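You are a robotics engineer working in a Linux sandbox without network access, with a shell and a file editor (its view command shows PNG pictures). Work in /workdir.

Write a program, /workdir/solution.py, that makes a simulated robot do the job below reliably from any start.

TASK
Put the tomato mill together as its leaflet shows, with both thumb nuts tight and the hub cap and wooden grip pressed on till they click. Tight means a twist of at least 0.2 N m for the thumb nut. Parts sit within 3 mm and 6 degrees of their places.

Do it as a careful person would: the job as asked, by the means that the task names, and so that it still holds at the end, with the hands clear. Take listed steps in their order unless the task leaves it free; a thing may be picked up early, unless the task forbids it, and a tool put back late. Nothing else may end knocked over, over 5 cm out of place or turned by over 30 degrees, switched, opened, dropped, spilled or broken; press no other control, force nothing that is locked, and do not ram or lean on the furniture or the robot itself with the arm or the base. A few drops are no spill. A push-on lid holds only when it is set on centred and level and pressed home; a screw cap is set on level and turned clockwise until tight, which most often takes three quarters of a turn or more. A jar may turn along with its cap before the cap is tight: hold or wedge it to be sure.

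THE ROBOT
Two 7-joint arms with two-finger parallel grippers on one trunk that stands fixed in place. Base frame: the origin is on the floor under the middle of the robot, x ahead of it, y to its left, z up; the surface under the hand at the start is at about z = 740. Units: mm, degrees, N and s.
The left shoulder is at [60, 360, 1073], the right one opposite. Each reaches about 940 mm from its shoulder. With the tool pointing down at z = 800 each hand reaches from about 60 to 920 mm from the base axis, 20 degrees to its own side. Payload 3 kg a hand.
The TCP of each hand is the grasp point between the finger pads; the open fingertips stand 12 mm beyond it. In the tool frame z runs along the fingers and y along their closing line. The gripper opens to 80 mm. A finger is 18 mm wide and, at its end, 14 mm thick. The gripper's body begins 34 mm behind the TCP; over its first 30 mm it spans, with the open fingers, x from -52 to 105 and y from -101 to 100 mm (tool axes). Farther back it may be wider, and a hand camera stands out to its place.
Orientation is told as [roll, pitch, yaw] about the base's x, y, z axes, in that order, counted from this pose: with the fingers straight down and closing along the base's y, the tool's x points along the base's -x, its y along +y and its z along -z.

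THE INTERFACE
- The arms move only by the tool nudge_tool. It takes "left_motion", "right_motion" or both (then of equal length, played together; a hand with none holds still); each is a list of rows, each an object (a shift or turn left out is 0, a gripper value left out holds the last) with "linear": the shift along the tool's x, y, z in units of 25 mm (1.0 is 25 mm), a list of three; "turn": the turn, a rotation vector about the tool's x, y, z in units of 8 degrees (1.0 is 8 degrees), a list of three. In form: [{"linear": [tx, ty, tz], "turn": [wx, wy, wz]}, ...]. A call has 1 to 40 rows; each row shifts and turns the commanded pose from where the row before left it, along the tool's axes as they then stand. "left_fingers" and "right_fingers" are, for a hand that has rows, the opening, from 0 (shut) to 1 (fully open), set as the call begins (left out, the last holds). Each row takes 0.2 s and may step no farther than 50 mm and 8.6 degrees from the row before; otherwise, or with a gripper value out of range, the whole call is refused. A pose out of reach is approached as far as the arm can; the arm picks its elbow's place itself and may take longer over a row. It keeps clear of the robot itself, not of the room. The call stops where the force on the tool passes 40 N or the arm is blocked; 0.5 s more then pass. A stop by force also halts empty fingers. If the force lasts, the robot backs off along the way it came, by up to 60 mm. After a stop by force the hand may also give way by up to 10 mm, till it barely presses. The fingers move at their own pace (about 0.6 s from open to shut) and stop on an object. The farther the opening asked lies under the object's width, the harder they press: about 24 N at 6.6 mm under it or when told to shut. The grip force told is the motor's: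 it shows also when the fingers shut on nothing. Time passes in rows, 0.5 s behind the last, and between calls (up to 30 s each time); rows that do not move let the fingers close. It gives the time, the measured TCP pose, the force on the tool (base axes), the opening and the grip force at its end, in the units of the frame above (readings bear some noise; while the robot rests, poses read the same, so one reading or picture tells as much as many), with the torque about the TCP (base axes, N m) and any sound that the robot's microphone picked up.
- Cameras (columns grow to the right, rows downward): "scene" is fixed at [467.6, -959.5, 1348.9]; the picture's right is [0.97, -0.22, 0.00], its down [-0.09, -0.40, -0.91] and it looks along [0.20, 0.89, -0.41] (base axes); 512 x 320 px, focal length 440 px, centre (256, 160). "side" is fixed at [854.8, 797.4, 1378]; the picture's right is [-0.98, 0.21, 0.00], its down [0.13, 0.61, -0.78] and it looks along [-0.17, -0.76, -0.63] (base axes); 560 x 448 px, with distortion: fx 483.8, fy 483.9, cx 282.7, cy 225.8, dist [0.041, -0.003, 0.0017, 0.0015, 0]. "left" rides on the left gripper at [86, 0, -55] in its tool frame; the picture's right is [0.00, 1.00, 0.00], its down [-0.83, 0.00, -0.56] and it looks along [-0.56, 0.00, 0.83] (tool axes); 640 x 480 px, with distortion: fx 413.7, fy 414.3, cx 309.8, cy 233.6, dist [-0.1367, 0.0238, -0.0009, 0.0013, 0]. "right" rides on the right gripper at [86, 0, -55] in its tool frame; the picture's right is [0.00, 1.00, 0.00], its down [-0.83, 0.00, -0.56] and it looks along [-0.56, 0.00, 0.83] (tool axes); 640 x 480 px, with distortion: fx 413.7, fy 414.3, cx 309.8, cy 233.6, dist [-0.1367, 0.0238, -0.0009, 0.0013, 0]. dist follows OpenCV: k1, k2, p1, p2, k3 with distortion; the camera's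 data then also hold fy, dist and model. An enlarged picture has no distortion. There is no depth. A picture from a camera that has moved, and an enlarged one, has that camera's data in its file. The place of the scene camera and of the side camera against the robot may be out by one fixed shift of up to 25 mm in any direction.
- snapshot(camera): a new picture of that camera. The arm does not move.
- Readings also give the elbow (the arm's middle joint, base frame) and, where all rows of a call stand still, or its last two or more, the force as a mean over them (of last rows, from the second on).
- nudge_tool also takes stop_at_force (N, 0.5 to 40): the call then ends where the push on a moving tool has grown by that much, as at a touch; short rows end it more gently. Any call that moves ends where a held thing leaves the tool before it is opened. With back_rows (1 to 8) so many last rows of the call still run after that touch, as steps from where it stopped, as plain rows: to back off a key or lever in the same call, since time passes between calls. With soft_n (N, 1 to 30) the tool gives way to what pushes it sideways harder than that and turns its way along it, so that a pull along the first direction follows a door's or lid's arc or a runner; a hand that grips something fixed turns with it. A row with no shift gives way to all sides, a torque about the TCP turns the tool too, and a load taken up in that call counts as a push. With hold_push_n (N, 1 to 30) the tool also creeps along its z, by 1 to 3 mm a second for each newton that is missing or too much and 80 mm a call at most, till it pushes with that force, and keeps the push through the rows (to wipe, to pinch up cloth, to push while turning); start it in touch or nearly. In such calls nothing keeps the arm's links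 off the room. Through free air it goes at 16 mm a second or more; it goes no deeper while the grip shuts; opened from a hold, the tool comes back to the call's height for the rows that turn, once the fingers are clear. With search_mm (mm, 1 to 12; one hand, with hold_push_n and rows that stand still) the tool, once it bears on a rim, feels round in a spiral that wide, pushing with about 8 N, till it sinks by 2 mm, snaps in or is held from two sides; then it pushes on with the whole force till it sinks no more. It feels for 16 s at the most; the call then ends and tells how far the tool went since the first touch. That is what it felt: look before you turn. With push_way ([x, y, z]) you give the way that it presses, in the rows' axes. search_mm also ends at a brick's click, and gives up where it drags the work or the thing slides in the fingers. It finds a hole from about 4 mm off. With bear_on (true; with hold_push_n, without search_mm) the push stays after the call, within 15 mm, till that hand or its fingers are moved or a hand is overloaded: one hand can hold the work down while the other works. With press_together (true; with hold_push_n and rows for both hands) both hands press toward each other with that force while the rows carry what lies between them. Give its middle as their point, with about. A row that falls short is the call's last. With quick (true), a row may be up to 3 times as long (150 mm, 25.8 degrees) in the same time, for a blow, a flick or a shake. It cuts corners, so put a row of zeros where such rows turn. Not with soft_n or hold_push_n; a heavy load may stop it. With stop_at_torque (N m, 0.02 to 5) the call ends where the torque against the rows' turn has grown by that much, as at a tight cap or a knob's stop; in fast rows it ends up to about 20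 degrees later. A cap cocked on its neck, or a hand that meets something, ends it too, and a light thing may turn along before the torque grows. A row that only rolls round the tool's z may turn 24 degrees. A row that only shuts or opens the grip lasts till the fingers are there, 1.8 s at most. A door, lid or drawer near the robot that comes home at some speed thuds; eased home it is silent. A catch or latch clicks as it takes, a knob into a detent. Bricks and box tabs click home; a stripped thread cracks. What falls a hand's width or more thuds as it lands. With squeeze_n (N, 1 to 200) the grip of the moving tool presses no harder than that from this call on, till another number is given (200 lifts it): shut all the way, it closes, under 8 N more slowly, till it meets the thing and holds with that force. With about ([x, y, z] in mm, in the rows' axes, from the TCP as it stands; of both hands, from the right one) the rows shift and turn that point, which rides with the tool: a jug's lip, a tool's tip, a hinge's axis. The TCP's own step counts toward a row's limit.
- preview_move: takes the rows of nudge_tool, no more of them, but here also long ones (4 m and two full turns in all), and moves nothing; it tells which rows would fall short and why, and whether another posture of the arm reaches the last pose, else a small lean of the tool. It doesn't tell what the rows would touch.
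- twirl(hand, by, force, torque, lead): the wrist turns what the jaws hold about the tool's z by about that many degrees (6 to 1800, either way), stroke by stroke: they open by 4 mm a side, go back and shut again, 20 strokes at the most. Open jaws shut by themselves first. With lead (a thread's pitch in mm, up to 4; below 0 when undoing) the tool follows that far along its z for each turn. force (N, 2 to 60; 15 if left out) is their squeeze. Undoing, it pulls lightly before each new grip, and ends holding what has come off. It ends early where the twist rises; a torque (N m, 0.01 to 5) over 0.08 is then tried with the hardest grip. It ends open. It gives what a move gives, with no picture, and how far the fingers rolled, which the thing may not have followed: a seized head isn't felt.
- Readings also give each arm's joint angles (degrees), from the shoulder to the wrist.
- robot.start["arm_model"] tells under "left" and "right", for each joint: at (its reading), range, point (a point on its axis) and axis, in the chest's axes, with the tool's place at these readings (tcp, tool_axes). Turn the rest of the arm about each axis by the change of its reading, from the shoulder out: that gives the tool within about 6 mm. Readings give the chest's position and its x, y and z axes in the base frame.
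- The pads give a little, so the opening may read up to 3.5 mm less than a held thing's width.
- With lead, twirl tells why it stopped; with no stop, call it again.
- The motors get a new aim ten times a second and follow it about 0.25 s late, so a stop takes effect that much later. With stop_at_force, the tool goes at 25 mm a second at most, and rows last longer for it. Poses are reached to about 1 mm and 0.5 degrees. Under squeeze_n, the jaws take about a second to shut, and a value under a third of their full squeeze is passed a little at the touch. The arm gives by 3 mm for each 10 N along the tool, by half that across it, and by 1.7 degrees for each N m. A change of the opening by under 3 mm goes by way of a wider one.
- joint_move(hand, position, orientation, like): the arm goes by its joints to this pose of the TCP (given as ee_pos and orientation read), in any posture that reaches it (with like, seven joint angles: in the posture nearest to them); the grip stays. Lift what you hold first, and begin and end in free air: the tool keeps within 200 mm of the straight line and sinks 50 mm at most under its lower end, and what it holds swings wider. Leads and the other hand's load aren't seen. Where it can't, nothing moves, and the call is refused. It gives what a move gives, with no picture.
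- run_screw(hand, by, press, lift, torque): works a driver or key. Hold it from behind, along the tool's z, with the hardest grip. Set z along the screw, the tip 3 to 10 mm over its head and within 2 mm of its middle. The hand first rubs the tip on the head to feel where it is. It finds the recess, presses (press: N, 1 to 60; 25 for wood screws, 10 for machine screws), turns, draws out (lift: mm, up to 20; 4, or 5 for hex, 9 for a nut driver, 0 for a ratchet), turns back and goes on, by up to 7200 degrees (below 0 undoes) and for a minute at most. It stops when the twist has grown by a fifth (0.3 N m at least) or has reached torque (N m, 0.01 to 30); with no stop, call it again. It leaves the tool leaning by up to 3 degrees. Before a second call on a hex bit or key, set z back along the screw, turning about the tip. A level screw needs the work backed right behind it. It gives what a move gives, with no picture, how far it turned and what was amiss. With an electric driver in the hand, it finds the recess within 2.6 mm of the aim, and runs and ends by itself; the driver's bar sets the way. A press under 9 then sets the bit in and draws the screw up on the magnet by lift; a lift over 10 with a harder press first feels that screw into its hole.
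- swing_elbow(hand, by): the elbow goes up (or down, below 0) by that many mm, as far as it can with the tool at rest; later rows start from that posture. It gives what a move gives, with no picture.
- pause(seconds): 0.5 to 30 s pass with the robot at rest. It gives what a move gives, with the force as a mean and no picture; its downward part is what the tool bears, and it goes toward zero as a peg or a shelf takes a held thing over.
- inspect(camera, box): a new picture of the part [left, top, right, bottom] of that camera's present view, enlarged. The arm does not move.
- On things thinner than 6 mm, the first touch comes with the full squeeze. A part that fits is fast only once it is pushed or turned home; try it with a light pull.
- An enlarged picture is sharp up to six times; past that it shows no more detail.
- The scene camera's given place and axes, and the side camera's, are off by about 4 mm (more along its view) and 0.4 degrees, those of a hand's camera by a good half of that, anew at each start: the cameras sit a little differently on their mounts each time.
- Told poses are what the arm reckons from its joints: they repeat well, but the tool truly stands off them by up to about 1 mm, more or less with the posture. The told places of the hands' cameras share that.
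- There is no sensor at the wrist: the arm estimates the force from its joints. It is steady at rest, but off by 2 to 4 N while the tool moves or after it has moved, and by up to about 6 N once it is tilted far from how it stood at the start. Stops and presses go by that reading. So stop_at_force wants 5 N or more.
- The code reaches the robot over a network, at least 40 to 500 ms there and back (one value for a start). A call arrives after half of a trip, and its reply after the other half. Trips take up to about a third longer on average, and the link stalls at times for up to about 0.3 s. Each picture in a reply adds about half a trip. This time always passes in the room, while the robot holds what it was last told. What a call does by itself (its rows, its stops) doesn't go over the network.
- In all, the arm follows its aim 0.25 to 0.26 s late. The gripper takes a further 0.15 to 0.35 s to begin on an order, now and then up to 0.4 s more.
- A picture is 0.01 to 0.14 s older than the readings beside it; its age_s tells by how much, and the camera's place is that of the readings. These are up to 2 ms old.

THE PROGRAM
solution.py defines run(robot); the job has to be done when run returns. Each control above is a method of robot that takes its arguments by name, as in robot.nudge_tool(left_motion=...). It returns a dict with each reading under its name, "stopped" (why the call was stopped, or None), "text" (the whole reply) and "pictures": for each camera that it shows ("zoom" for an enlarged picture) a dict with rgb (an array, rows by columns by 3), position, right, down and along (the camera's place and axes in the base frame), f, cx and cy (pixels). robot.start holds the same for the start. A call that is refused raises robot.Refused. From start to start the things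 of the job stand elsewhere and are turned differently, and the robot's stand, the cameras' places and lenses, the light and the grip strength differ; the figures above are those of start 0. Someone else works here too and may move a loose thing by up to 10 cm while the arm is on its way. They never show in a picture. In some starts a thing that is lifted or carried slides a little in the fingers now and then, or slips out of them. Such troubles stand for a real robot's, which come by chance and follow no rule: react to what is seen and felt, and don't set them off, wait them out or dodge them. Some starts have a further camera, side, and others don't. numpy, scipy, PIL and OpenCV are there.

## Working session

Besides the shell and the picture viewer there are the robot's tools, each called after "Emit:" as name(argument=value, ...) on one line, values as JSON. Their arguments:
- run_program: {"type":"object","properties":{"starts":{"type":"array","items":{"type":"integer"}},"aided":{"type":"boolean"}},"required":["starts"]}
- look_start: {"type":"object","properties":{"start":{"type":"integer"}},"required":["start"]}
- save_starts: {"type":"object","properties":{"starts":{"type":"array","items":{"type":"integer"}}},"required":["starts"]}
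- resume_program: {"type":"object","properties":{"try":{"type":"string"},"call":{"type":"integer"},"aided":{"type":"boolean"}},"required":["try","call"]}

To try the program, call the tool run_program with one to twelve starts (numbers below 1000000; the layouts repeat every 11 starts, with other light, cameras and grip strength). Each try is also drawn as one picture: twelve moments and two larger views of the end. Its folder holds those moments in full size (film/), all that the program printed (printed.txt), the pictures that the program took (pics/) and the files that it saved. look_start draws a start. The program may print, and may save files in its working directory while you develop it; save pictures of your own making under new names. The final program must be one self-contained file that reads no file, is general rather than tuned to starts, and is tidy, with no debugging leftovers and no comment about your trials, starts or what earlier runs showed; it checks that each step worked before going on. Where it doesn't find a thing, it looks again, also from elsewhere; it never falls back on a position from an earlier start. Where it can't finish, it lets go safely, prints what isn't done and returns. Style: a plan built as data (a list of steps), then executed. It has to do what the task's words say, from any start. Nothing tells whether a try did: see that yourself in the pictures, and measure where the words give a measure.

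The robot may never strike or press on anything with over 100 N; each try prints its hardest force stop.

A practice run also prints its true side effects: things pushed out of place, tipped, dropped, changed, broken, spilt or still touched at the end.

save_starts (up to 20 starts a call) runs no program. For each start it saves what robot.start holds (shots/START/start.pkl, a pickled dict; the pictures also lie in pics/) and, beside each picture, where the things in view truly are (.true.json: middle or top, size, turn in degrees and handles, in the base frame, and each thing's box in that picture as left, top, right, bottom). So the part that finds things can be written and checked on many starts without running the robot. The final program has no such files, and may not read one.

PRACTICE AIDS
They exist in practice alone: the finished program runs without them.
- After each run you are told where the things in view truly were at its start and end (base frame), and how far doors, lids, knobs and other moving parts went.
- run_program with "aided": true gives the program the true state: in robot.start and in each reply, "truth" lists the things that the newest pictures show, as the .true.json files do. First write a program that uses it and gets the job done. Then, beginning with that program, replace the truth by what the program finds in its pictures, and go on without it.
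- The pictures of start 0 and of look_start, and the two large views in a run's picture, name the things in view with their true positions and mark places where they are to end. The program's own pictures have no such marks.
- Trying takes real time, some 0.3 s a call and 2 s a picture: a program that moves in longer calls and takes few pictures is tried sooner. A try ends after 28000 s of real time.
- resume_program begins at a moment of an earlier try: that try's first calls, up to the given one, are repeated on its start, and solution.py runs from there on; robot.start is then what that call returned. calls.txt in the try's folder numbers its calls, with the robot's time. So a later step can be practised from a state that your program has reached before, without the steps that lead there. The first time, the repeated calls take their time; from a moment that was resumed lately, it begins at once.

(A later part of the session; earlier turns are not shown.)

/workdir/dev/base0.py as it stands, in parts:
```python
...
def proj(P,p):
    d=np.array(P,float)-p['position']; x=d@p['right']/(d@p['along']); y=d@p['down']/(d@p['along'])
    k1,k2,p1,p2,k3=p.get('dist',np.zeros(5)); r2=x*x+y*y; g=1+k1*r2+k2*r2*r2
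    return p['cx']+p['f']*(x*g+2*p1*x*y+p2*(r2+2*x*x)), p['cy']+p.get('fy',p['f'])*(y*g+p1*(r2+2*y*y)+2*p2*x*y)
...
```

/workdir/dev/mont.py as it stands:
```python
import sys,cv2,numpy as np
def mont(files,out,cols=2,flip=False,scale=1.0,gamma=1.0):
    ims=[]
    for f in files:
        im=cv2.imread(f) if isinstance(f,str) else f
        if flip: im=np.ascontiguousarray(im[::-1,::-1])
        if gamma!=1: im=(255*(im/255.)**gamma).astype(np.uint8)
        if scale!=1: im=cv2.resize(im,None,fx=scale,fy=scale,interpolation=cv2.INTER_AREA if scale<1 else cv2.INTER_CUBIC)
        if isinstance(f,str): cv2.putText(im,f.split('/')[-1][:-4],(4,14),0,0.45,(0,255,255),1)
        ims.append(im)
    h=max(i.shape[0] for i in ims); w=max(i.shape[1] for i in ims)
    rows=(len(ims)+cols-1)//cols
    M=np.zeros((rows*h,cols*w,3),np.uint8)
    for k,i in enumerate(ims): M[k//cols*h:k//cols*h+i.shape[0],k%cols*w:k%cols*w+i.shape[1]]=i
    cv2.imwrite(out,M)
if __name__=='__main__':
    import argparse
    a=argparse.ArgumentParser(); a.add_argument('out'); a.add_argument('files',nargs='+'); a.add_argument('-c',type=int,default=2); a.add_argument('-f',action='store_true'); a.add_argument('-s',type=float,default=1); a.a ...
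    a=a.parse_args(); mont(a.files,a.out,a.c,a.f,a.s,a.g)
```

View /workdir/v/a.png

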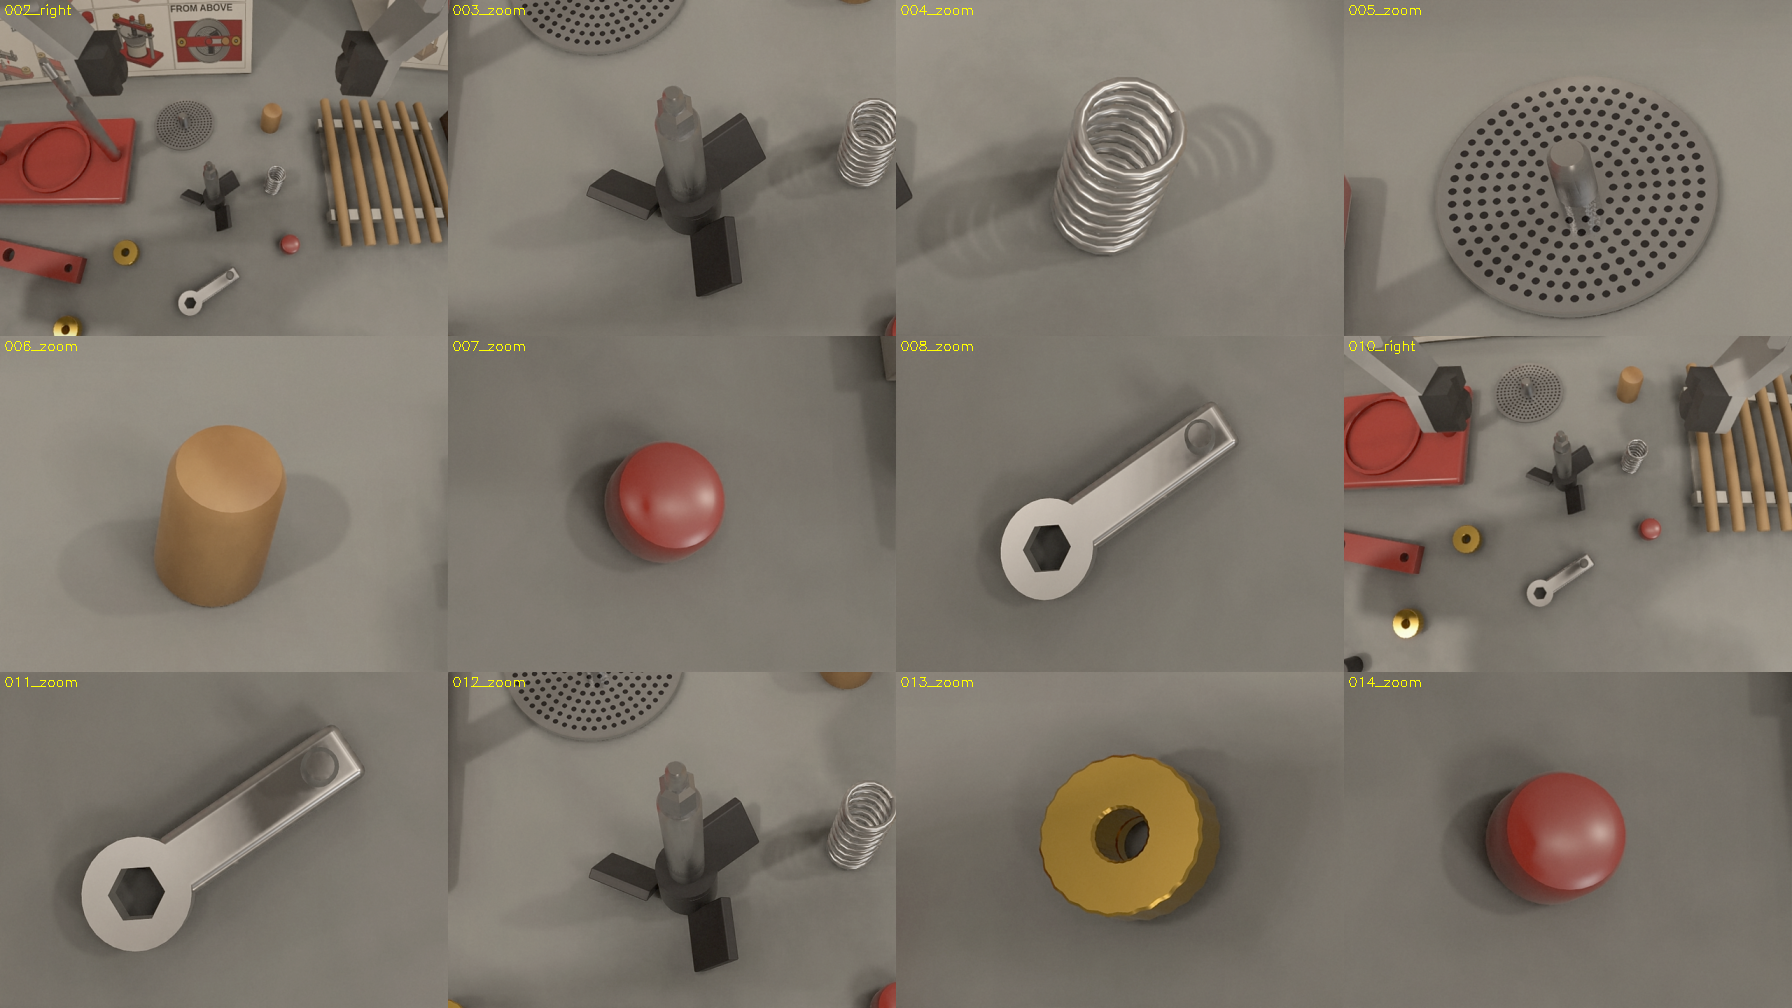

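View /workdir/v/b.png

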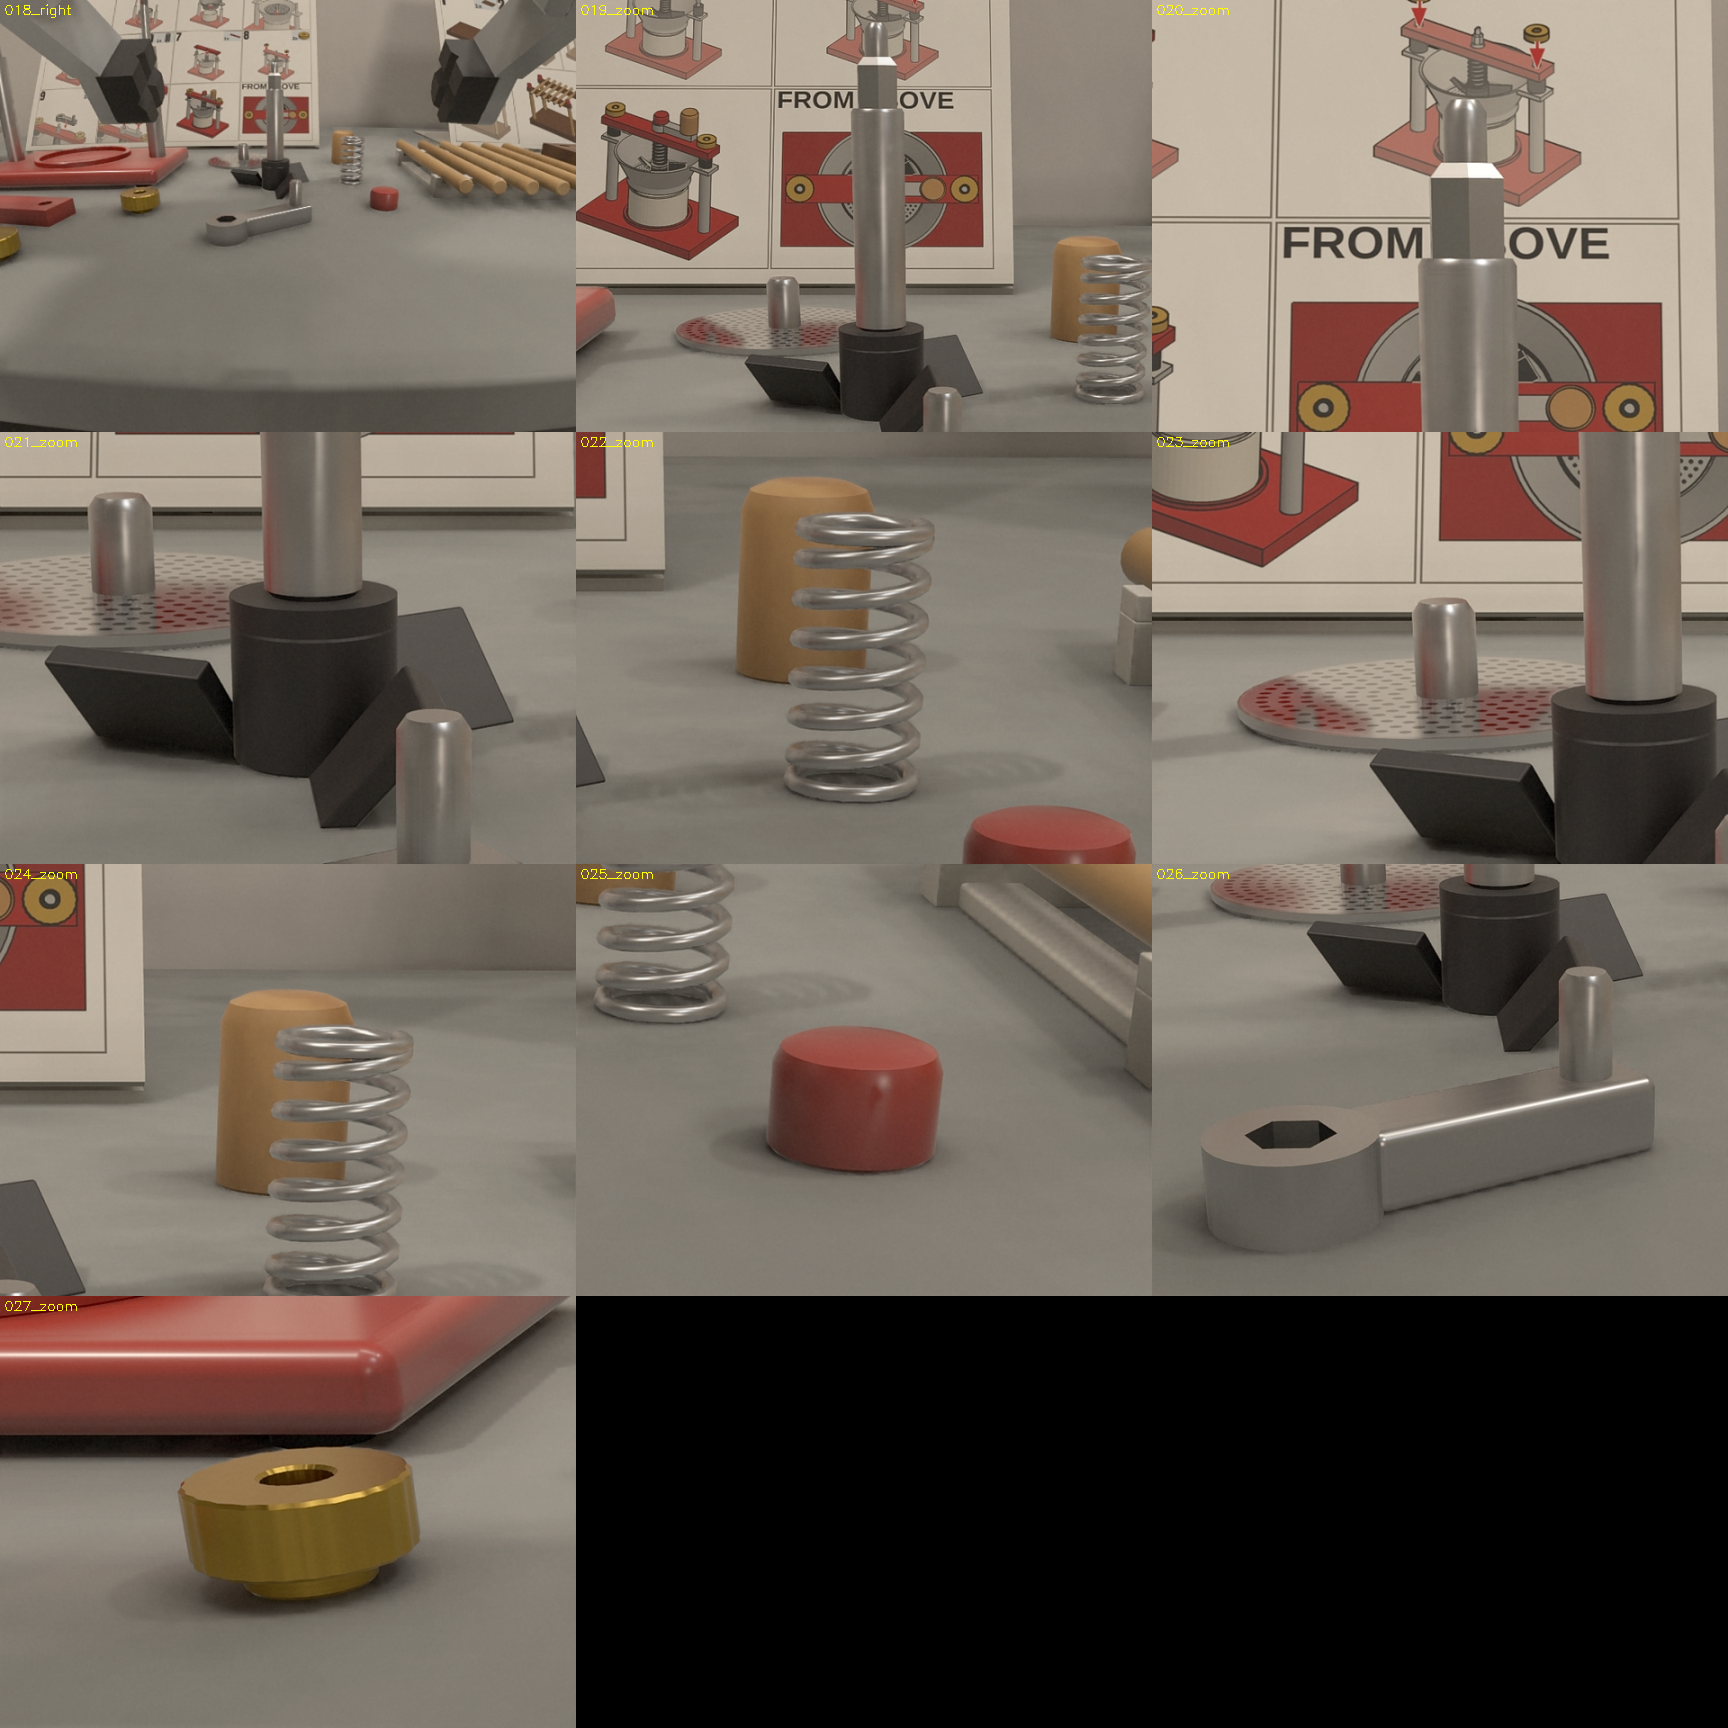

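View /workdir/v/c.png

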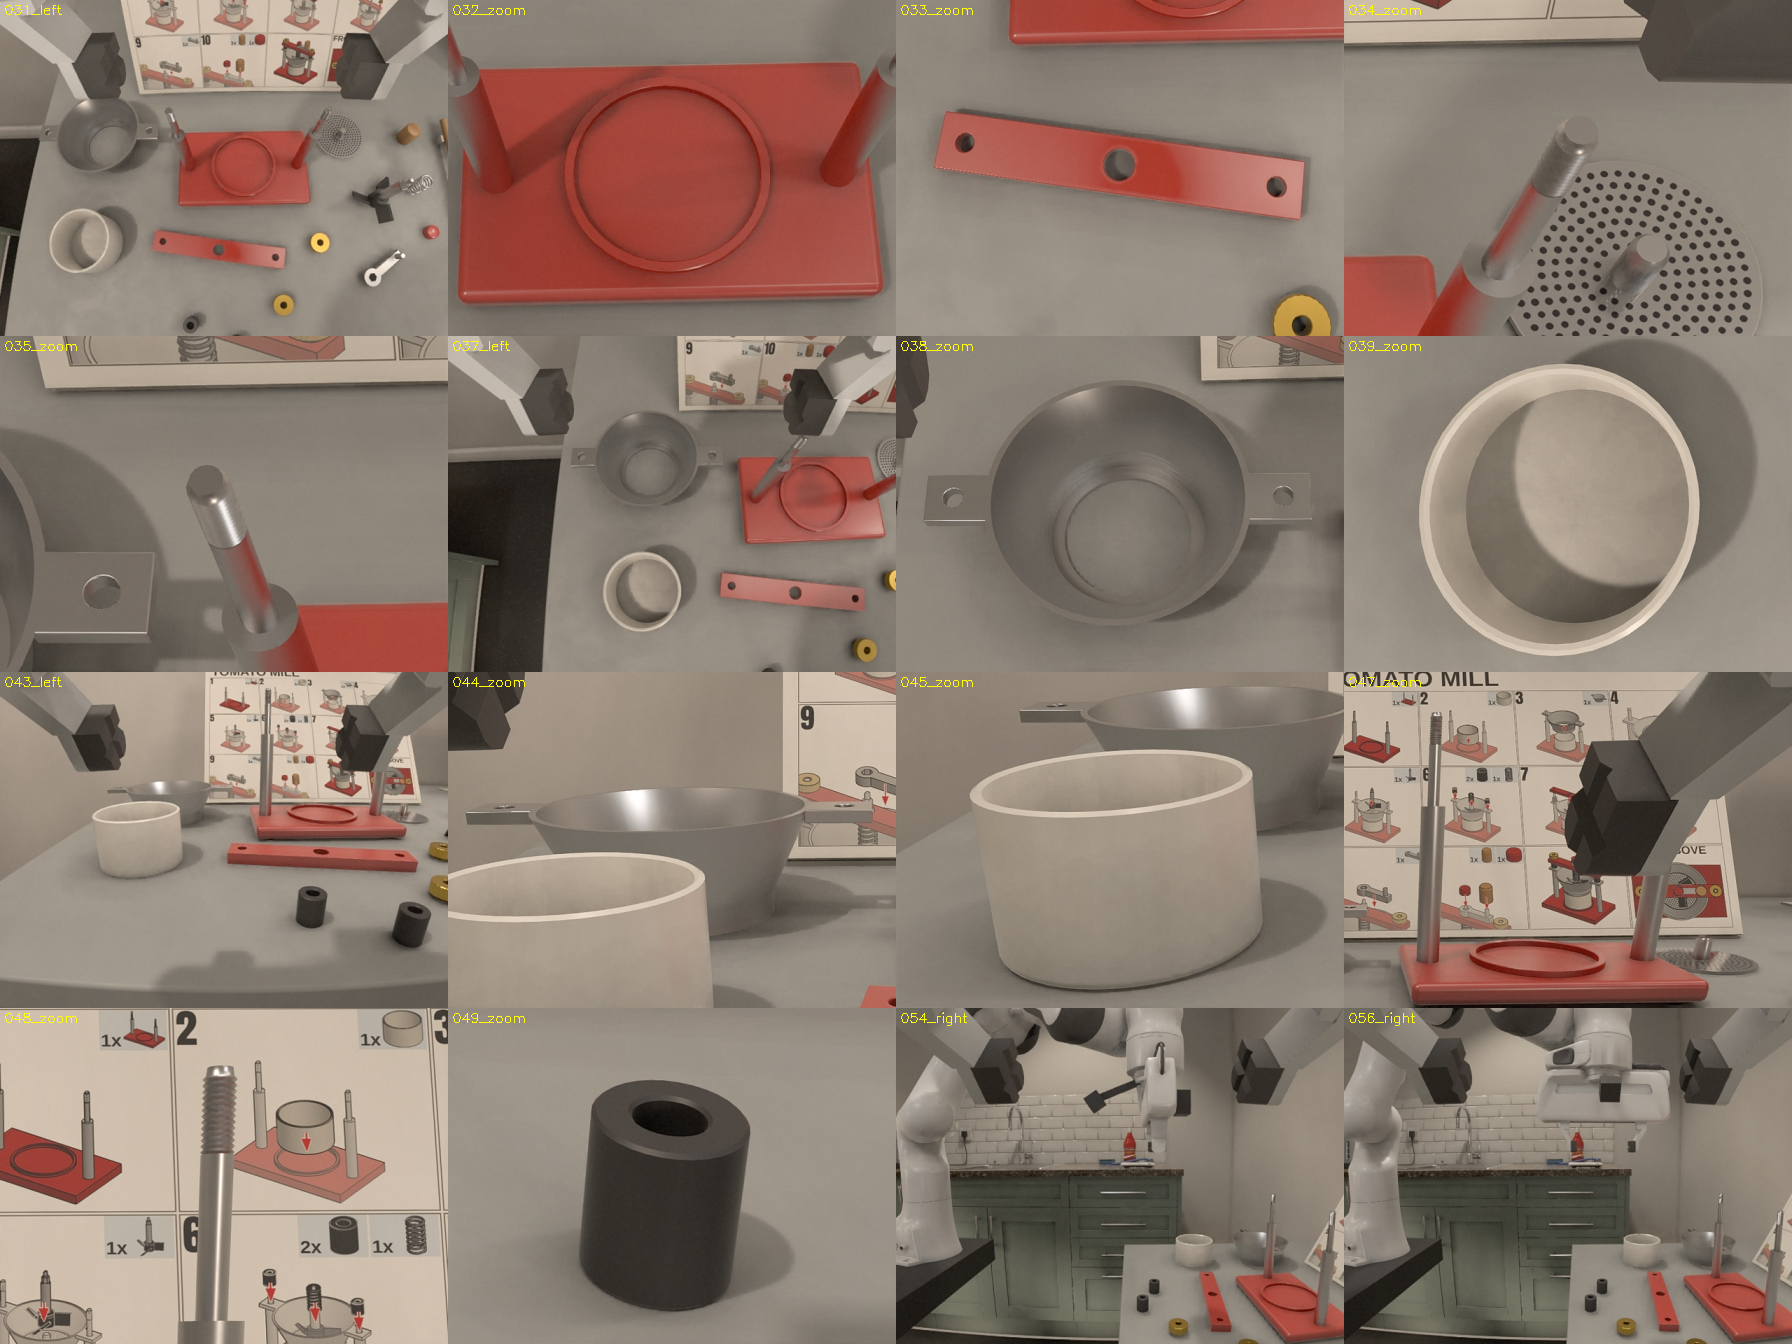

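```bash
cd /workdir && cat > dev/tools.py <<'E'
import json,cv2,numpy as np,sys,glob
sys.path.insert(0,'/workdir/dev')
from mont import mont
def load(path):
    p=json.load(open(path+'.json'))
    for k in ('position','right','down','along','dist'):
        if k in p: p[k]=np.array(p[k],float)
    p['rgb']=cv2.imread(path+'.png')[:,:,::-1].copy()
    return p
def proj(P,p):
    d=np.asarray(P,float)-p['position']; z=d@p['along']; x=d@p['right']/z; y=d@p['down']/z
    k1,k2,p1,p2,k3=p.get('dist',np.zeros(5)); r2=x*x+y*y; g=1+k1*r2+k2*r2*r2
    return np.stack([p['cx']+p['f']*(x*g+2*p1*x*y+p2*(r2+2*x*x)), p['cy']+p.get('fy',p['f'])*(y*g+p1*(r2+2*y*y)+2*p2*x*y)],-1)
def plane(p,o,ex,ey,xr,yr,s=8,grid=5,gamma=0.8):
    o,ex,ey=map(lambda v:np.array(v,float),(o,ex,ey))
    X,Y=np.meshgrid(np.arange(xr[0],xr[1],1/s),np.arange(yr[1],yr[0],-1/s))
    uv=proj(o+X[...,None]*ex+Y[...,None]*ey,p).astype(np.float32)
    im=cv2.remap(p['rgb'],uv[...,0],uv[...,1],cv2.INTER_CUBIC)[:,:,::-1].copy()
    im=(255*(im/255.)**gamma).astype(np.uint8)
    if grid:
        ov=im.copy()
        for x in range(int(np.ceil(xr[0]/grid))*grid,int(xr[1])+1,grid):
            u=int(round((x-xr[0])*s)); cv2.line(ov,(u,0),(u,im.shape[0]),(255,255,0),1)
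        for y in range(int(np.ceil(yr[0]/grid))*grid,int(yr[1])+1,grid):
            v=int(round((yr[1]-y)*s)); cv2.line(ov,(0,v),(im.shape[1],v),(255,255,0),1)
        im=cv2.addWeighted(im,0.7,ov,0.3,0)
        for x in range(int(np.ceil(xr[0]/grid))*grid,int(xr[1])+1,grid):
            cv2.putText(im,str(x),(int((x-xr[0])*s)-8,12),0,0.38,(0,255,255),1)
        for y in range(int(np.ceil(yr[0]/grid))*grid,int(yr[1])+1,grid):
            cv2.putText(im,str(y),(0,int((yr[1]-y)*s)+4),0,0.38,(0,255,255),1)
    return im
def side(p,c,xr,zr,s=8,grid=5,z0=740):
    d=np.array([c[0],c[1],0.])-p['position']; d[2]=0; d/=np.linalg.norm(d)
    return plane(p,[c[0],c[1],z0],np.cross(d,[0,0,1]),[0,0,1],xr,zr,s,grid)
def top(p,c,z,yaw,xr,yr,s=8,grid=5):
    a=np.radians(yaw); return plane(p,[c[0],c[1],z],[np.cos(a),np.sin(a),0],[-np.sin(a),np.cos(a),0],xr,yr,s,grid)
E
python3 - <<'E'
import sys; sys.path.insert(0,'dev')
from tools import *
L=lambda n:load('runs/004_start0/pics/'+n)
a=plane(L('054_right'),[599.3,150.4,1000.8],[1,0,0],[0,0,1],(-130,90),(-20,200),4,20)
b=plane(L('056_right'),[599.4,151.3,999.4],[1,0,0],[0,0,1],(-110,110),(-20,200),4,20)
mont([a,b],'v/a.png')
mont([side(L('020_zoom'),(768,-77),(-15,15),(65,110),16),side(L('021_zoom'),(768,-77),(-25,25),(-5,40),16),side(L('023_zoom'),(878,-37),(-25,25),(-5,40),16),side(L('048_zoom'),(818,197),(-15,15),(115,180),12),side(L('027_zoom'),(709,14),(-20,20),(-5,25),16),side(L('022_zoom'),(789,-148),(-20,20),(-5,45),16)],'v/b.png',3)
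E
```

```text
(no output)
```

View /workdir/v/a.png

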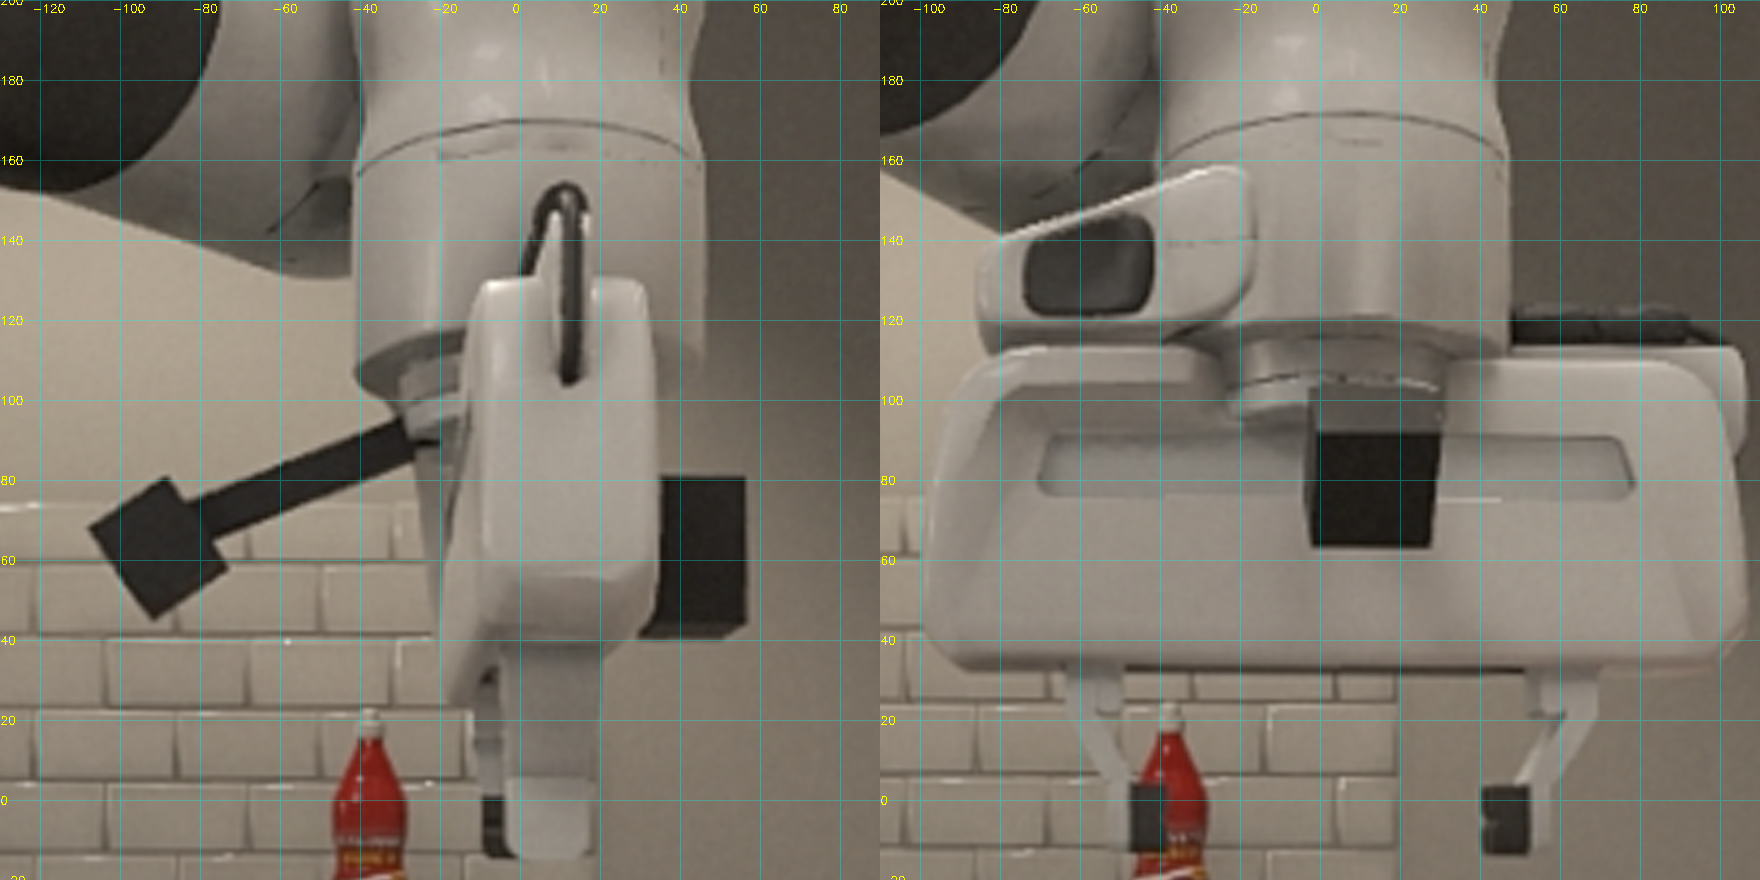

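View /workdir/v/b.png

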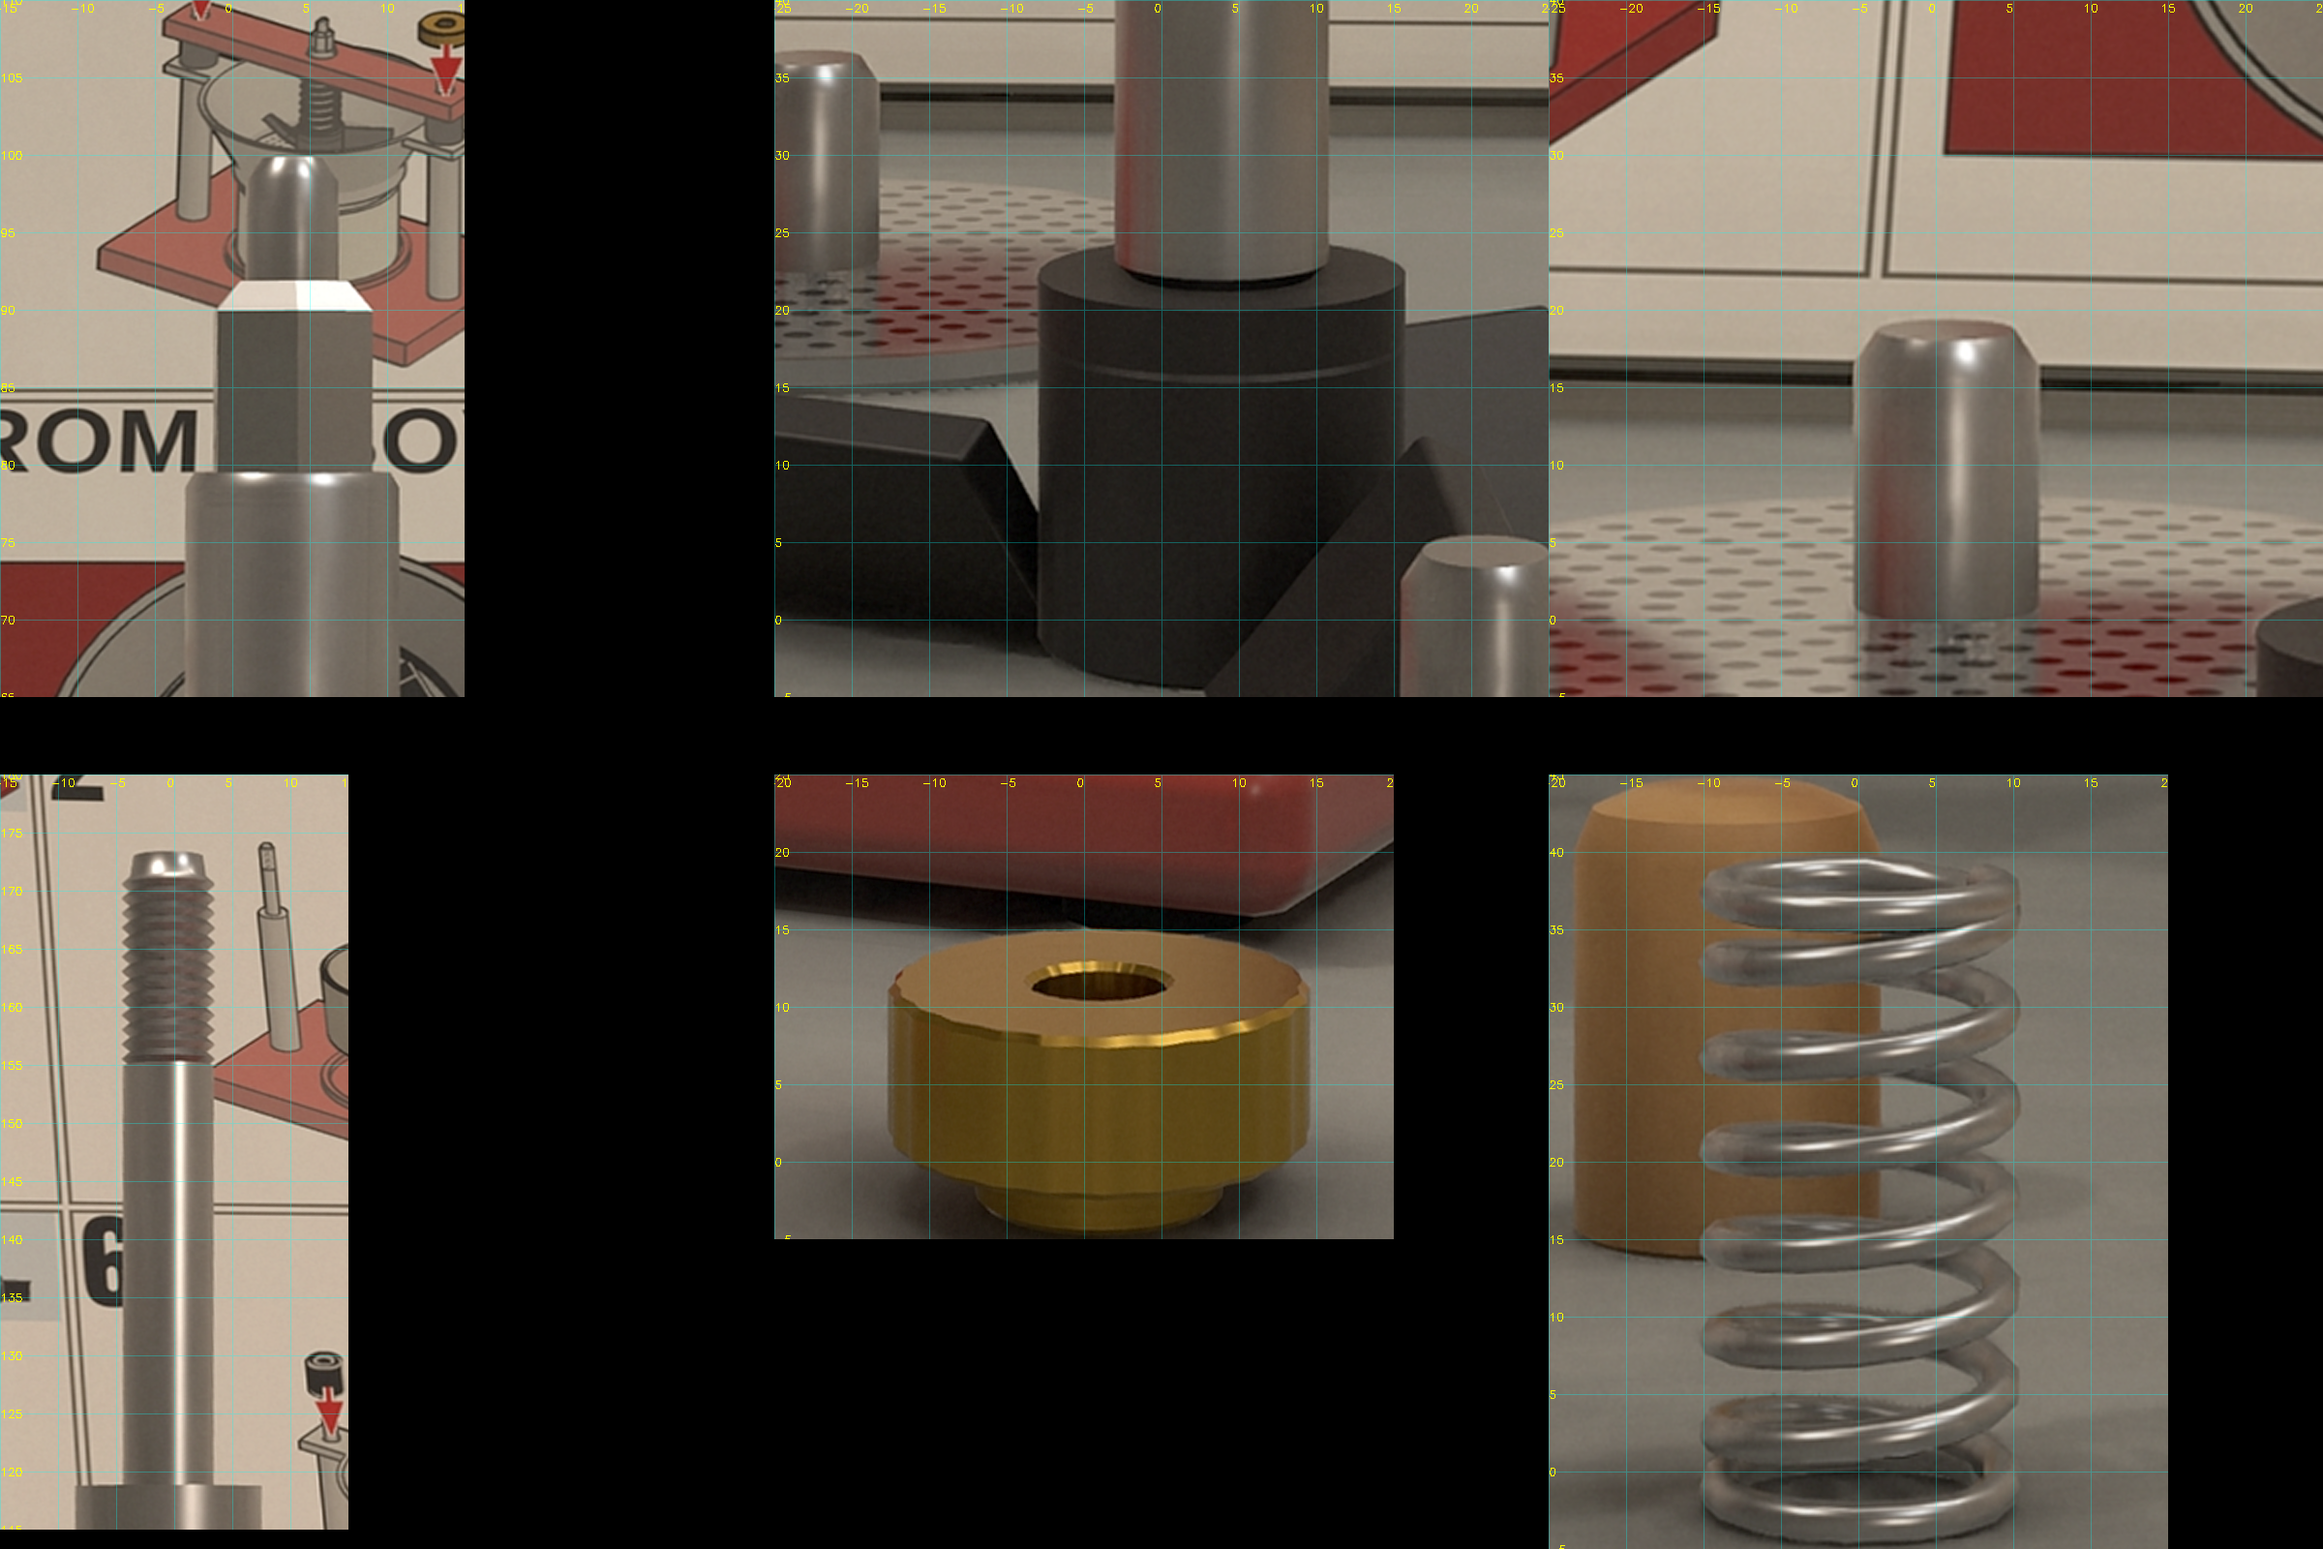

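```bash
cd /workdir && python3 - <<'E'
import sys; sys.path.insert(0,'dev')
from tools import *
L=lambda n:load('runs/004_start0/pics/'+n)
mont([top(L('032_zoom'),(819,119),759,-89,(-100,100),(-62,62),4.5,10),top(L('038_zoom'),(860,332),790,-90,(-100,100),(-66,66),4.5,10),top(L('033_zoom'),(700,154),752,-98,(-100,100),(-20,20),4.5,5),top(L('011_zoom'),(672,-78),752,-56,(-40,40),(-18,18),11,5)],'v/a.png',2)
mont([side(L('047_zoom'),(819,119),(-100,100),(-10,60),4.5,10),side(L('044_zoom'),(860,332),(-100,100),(-10,60),4.5,10),side(L('026_zoom'),(660,-60),(-20,70),(-5,35),10,5),side(L('049_zoom'),(604,188),(-15,15),(-8,28),12,5),side(L('025_zoom'),(719,-163),(-15,15),(-8,20),14,5),side(L('024_zoom'),(876,-149),(-20,20),(-8,38),10,5)],'v/b.png',2)
E
```

```text
(no output)
```

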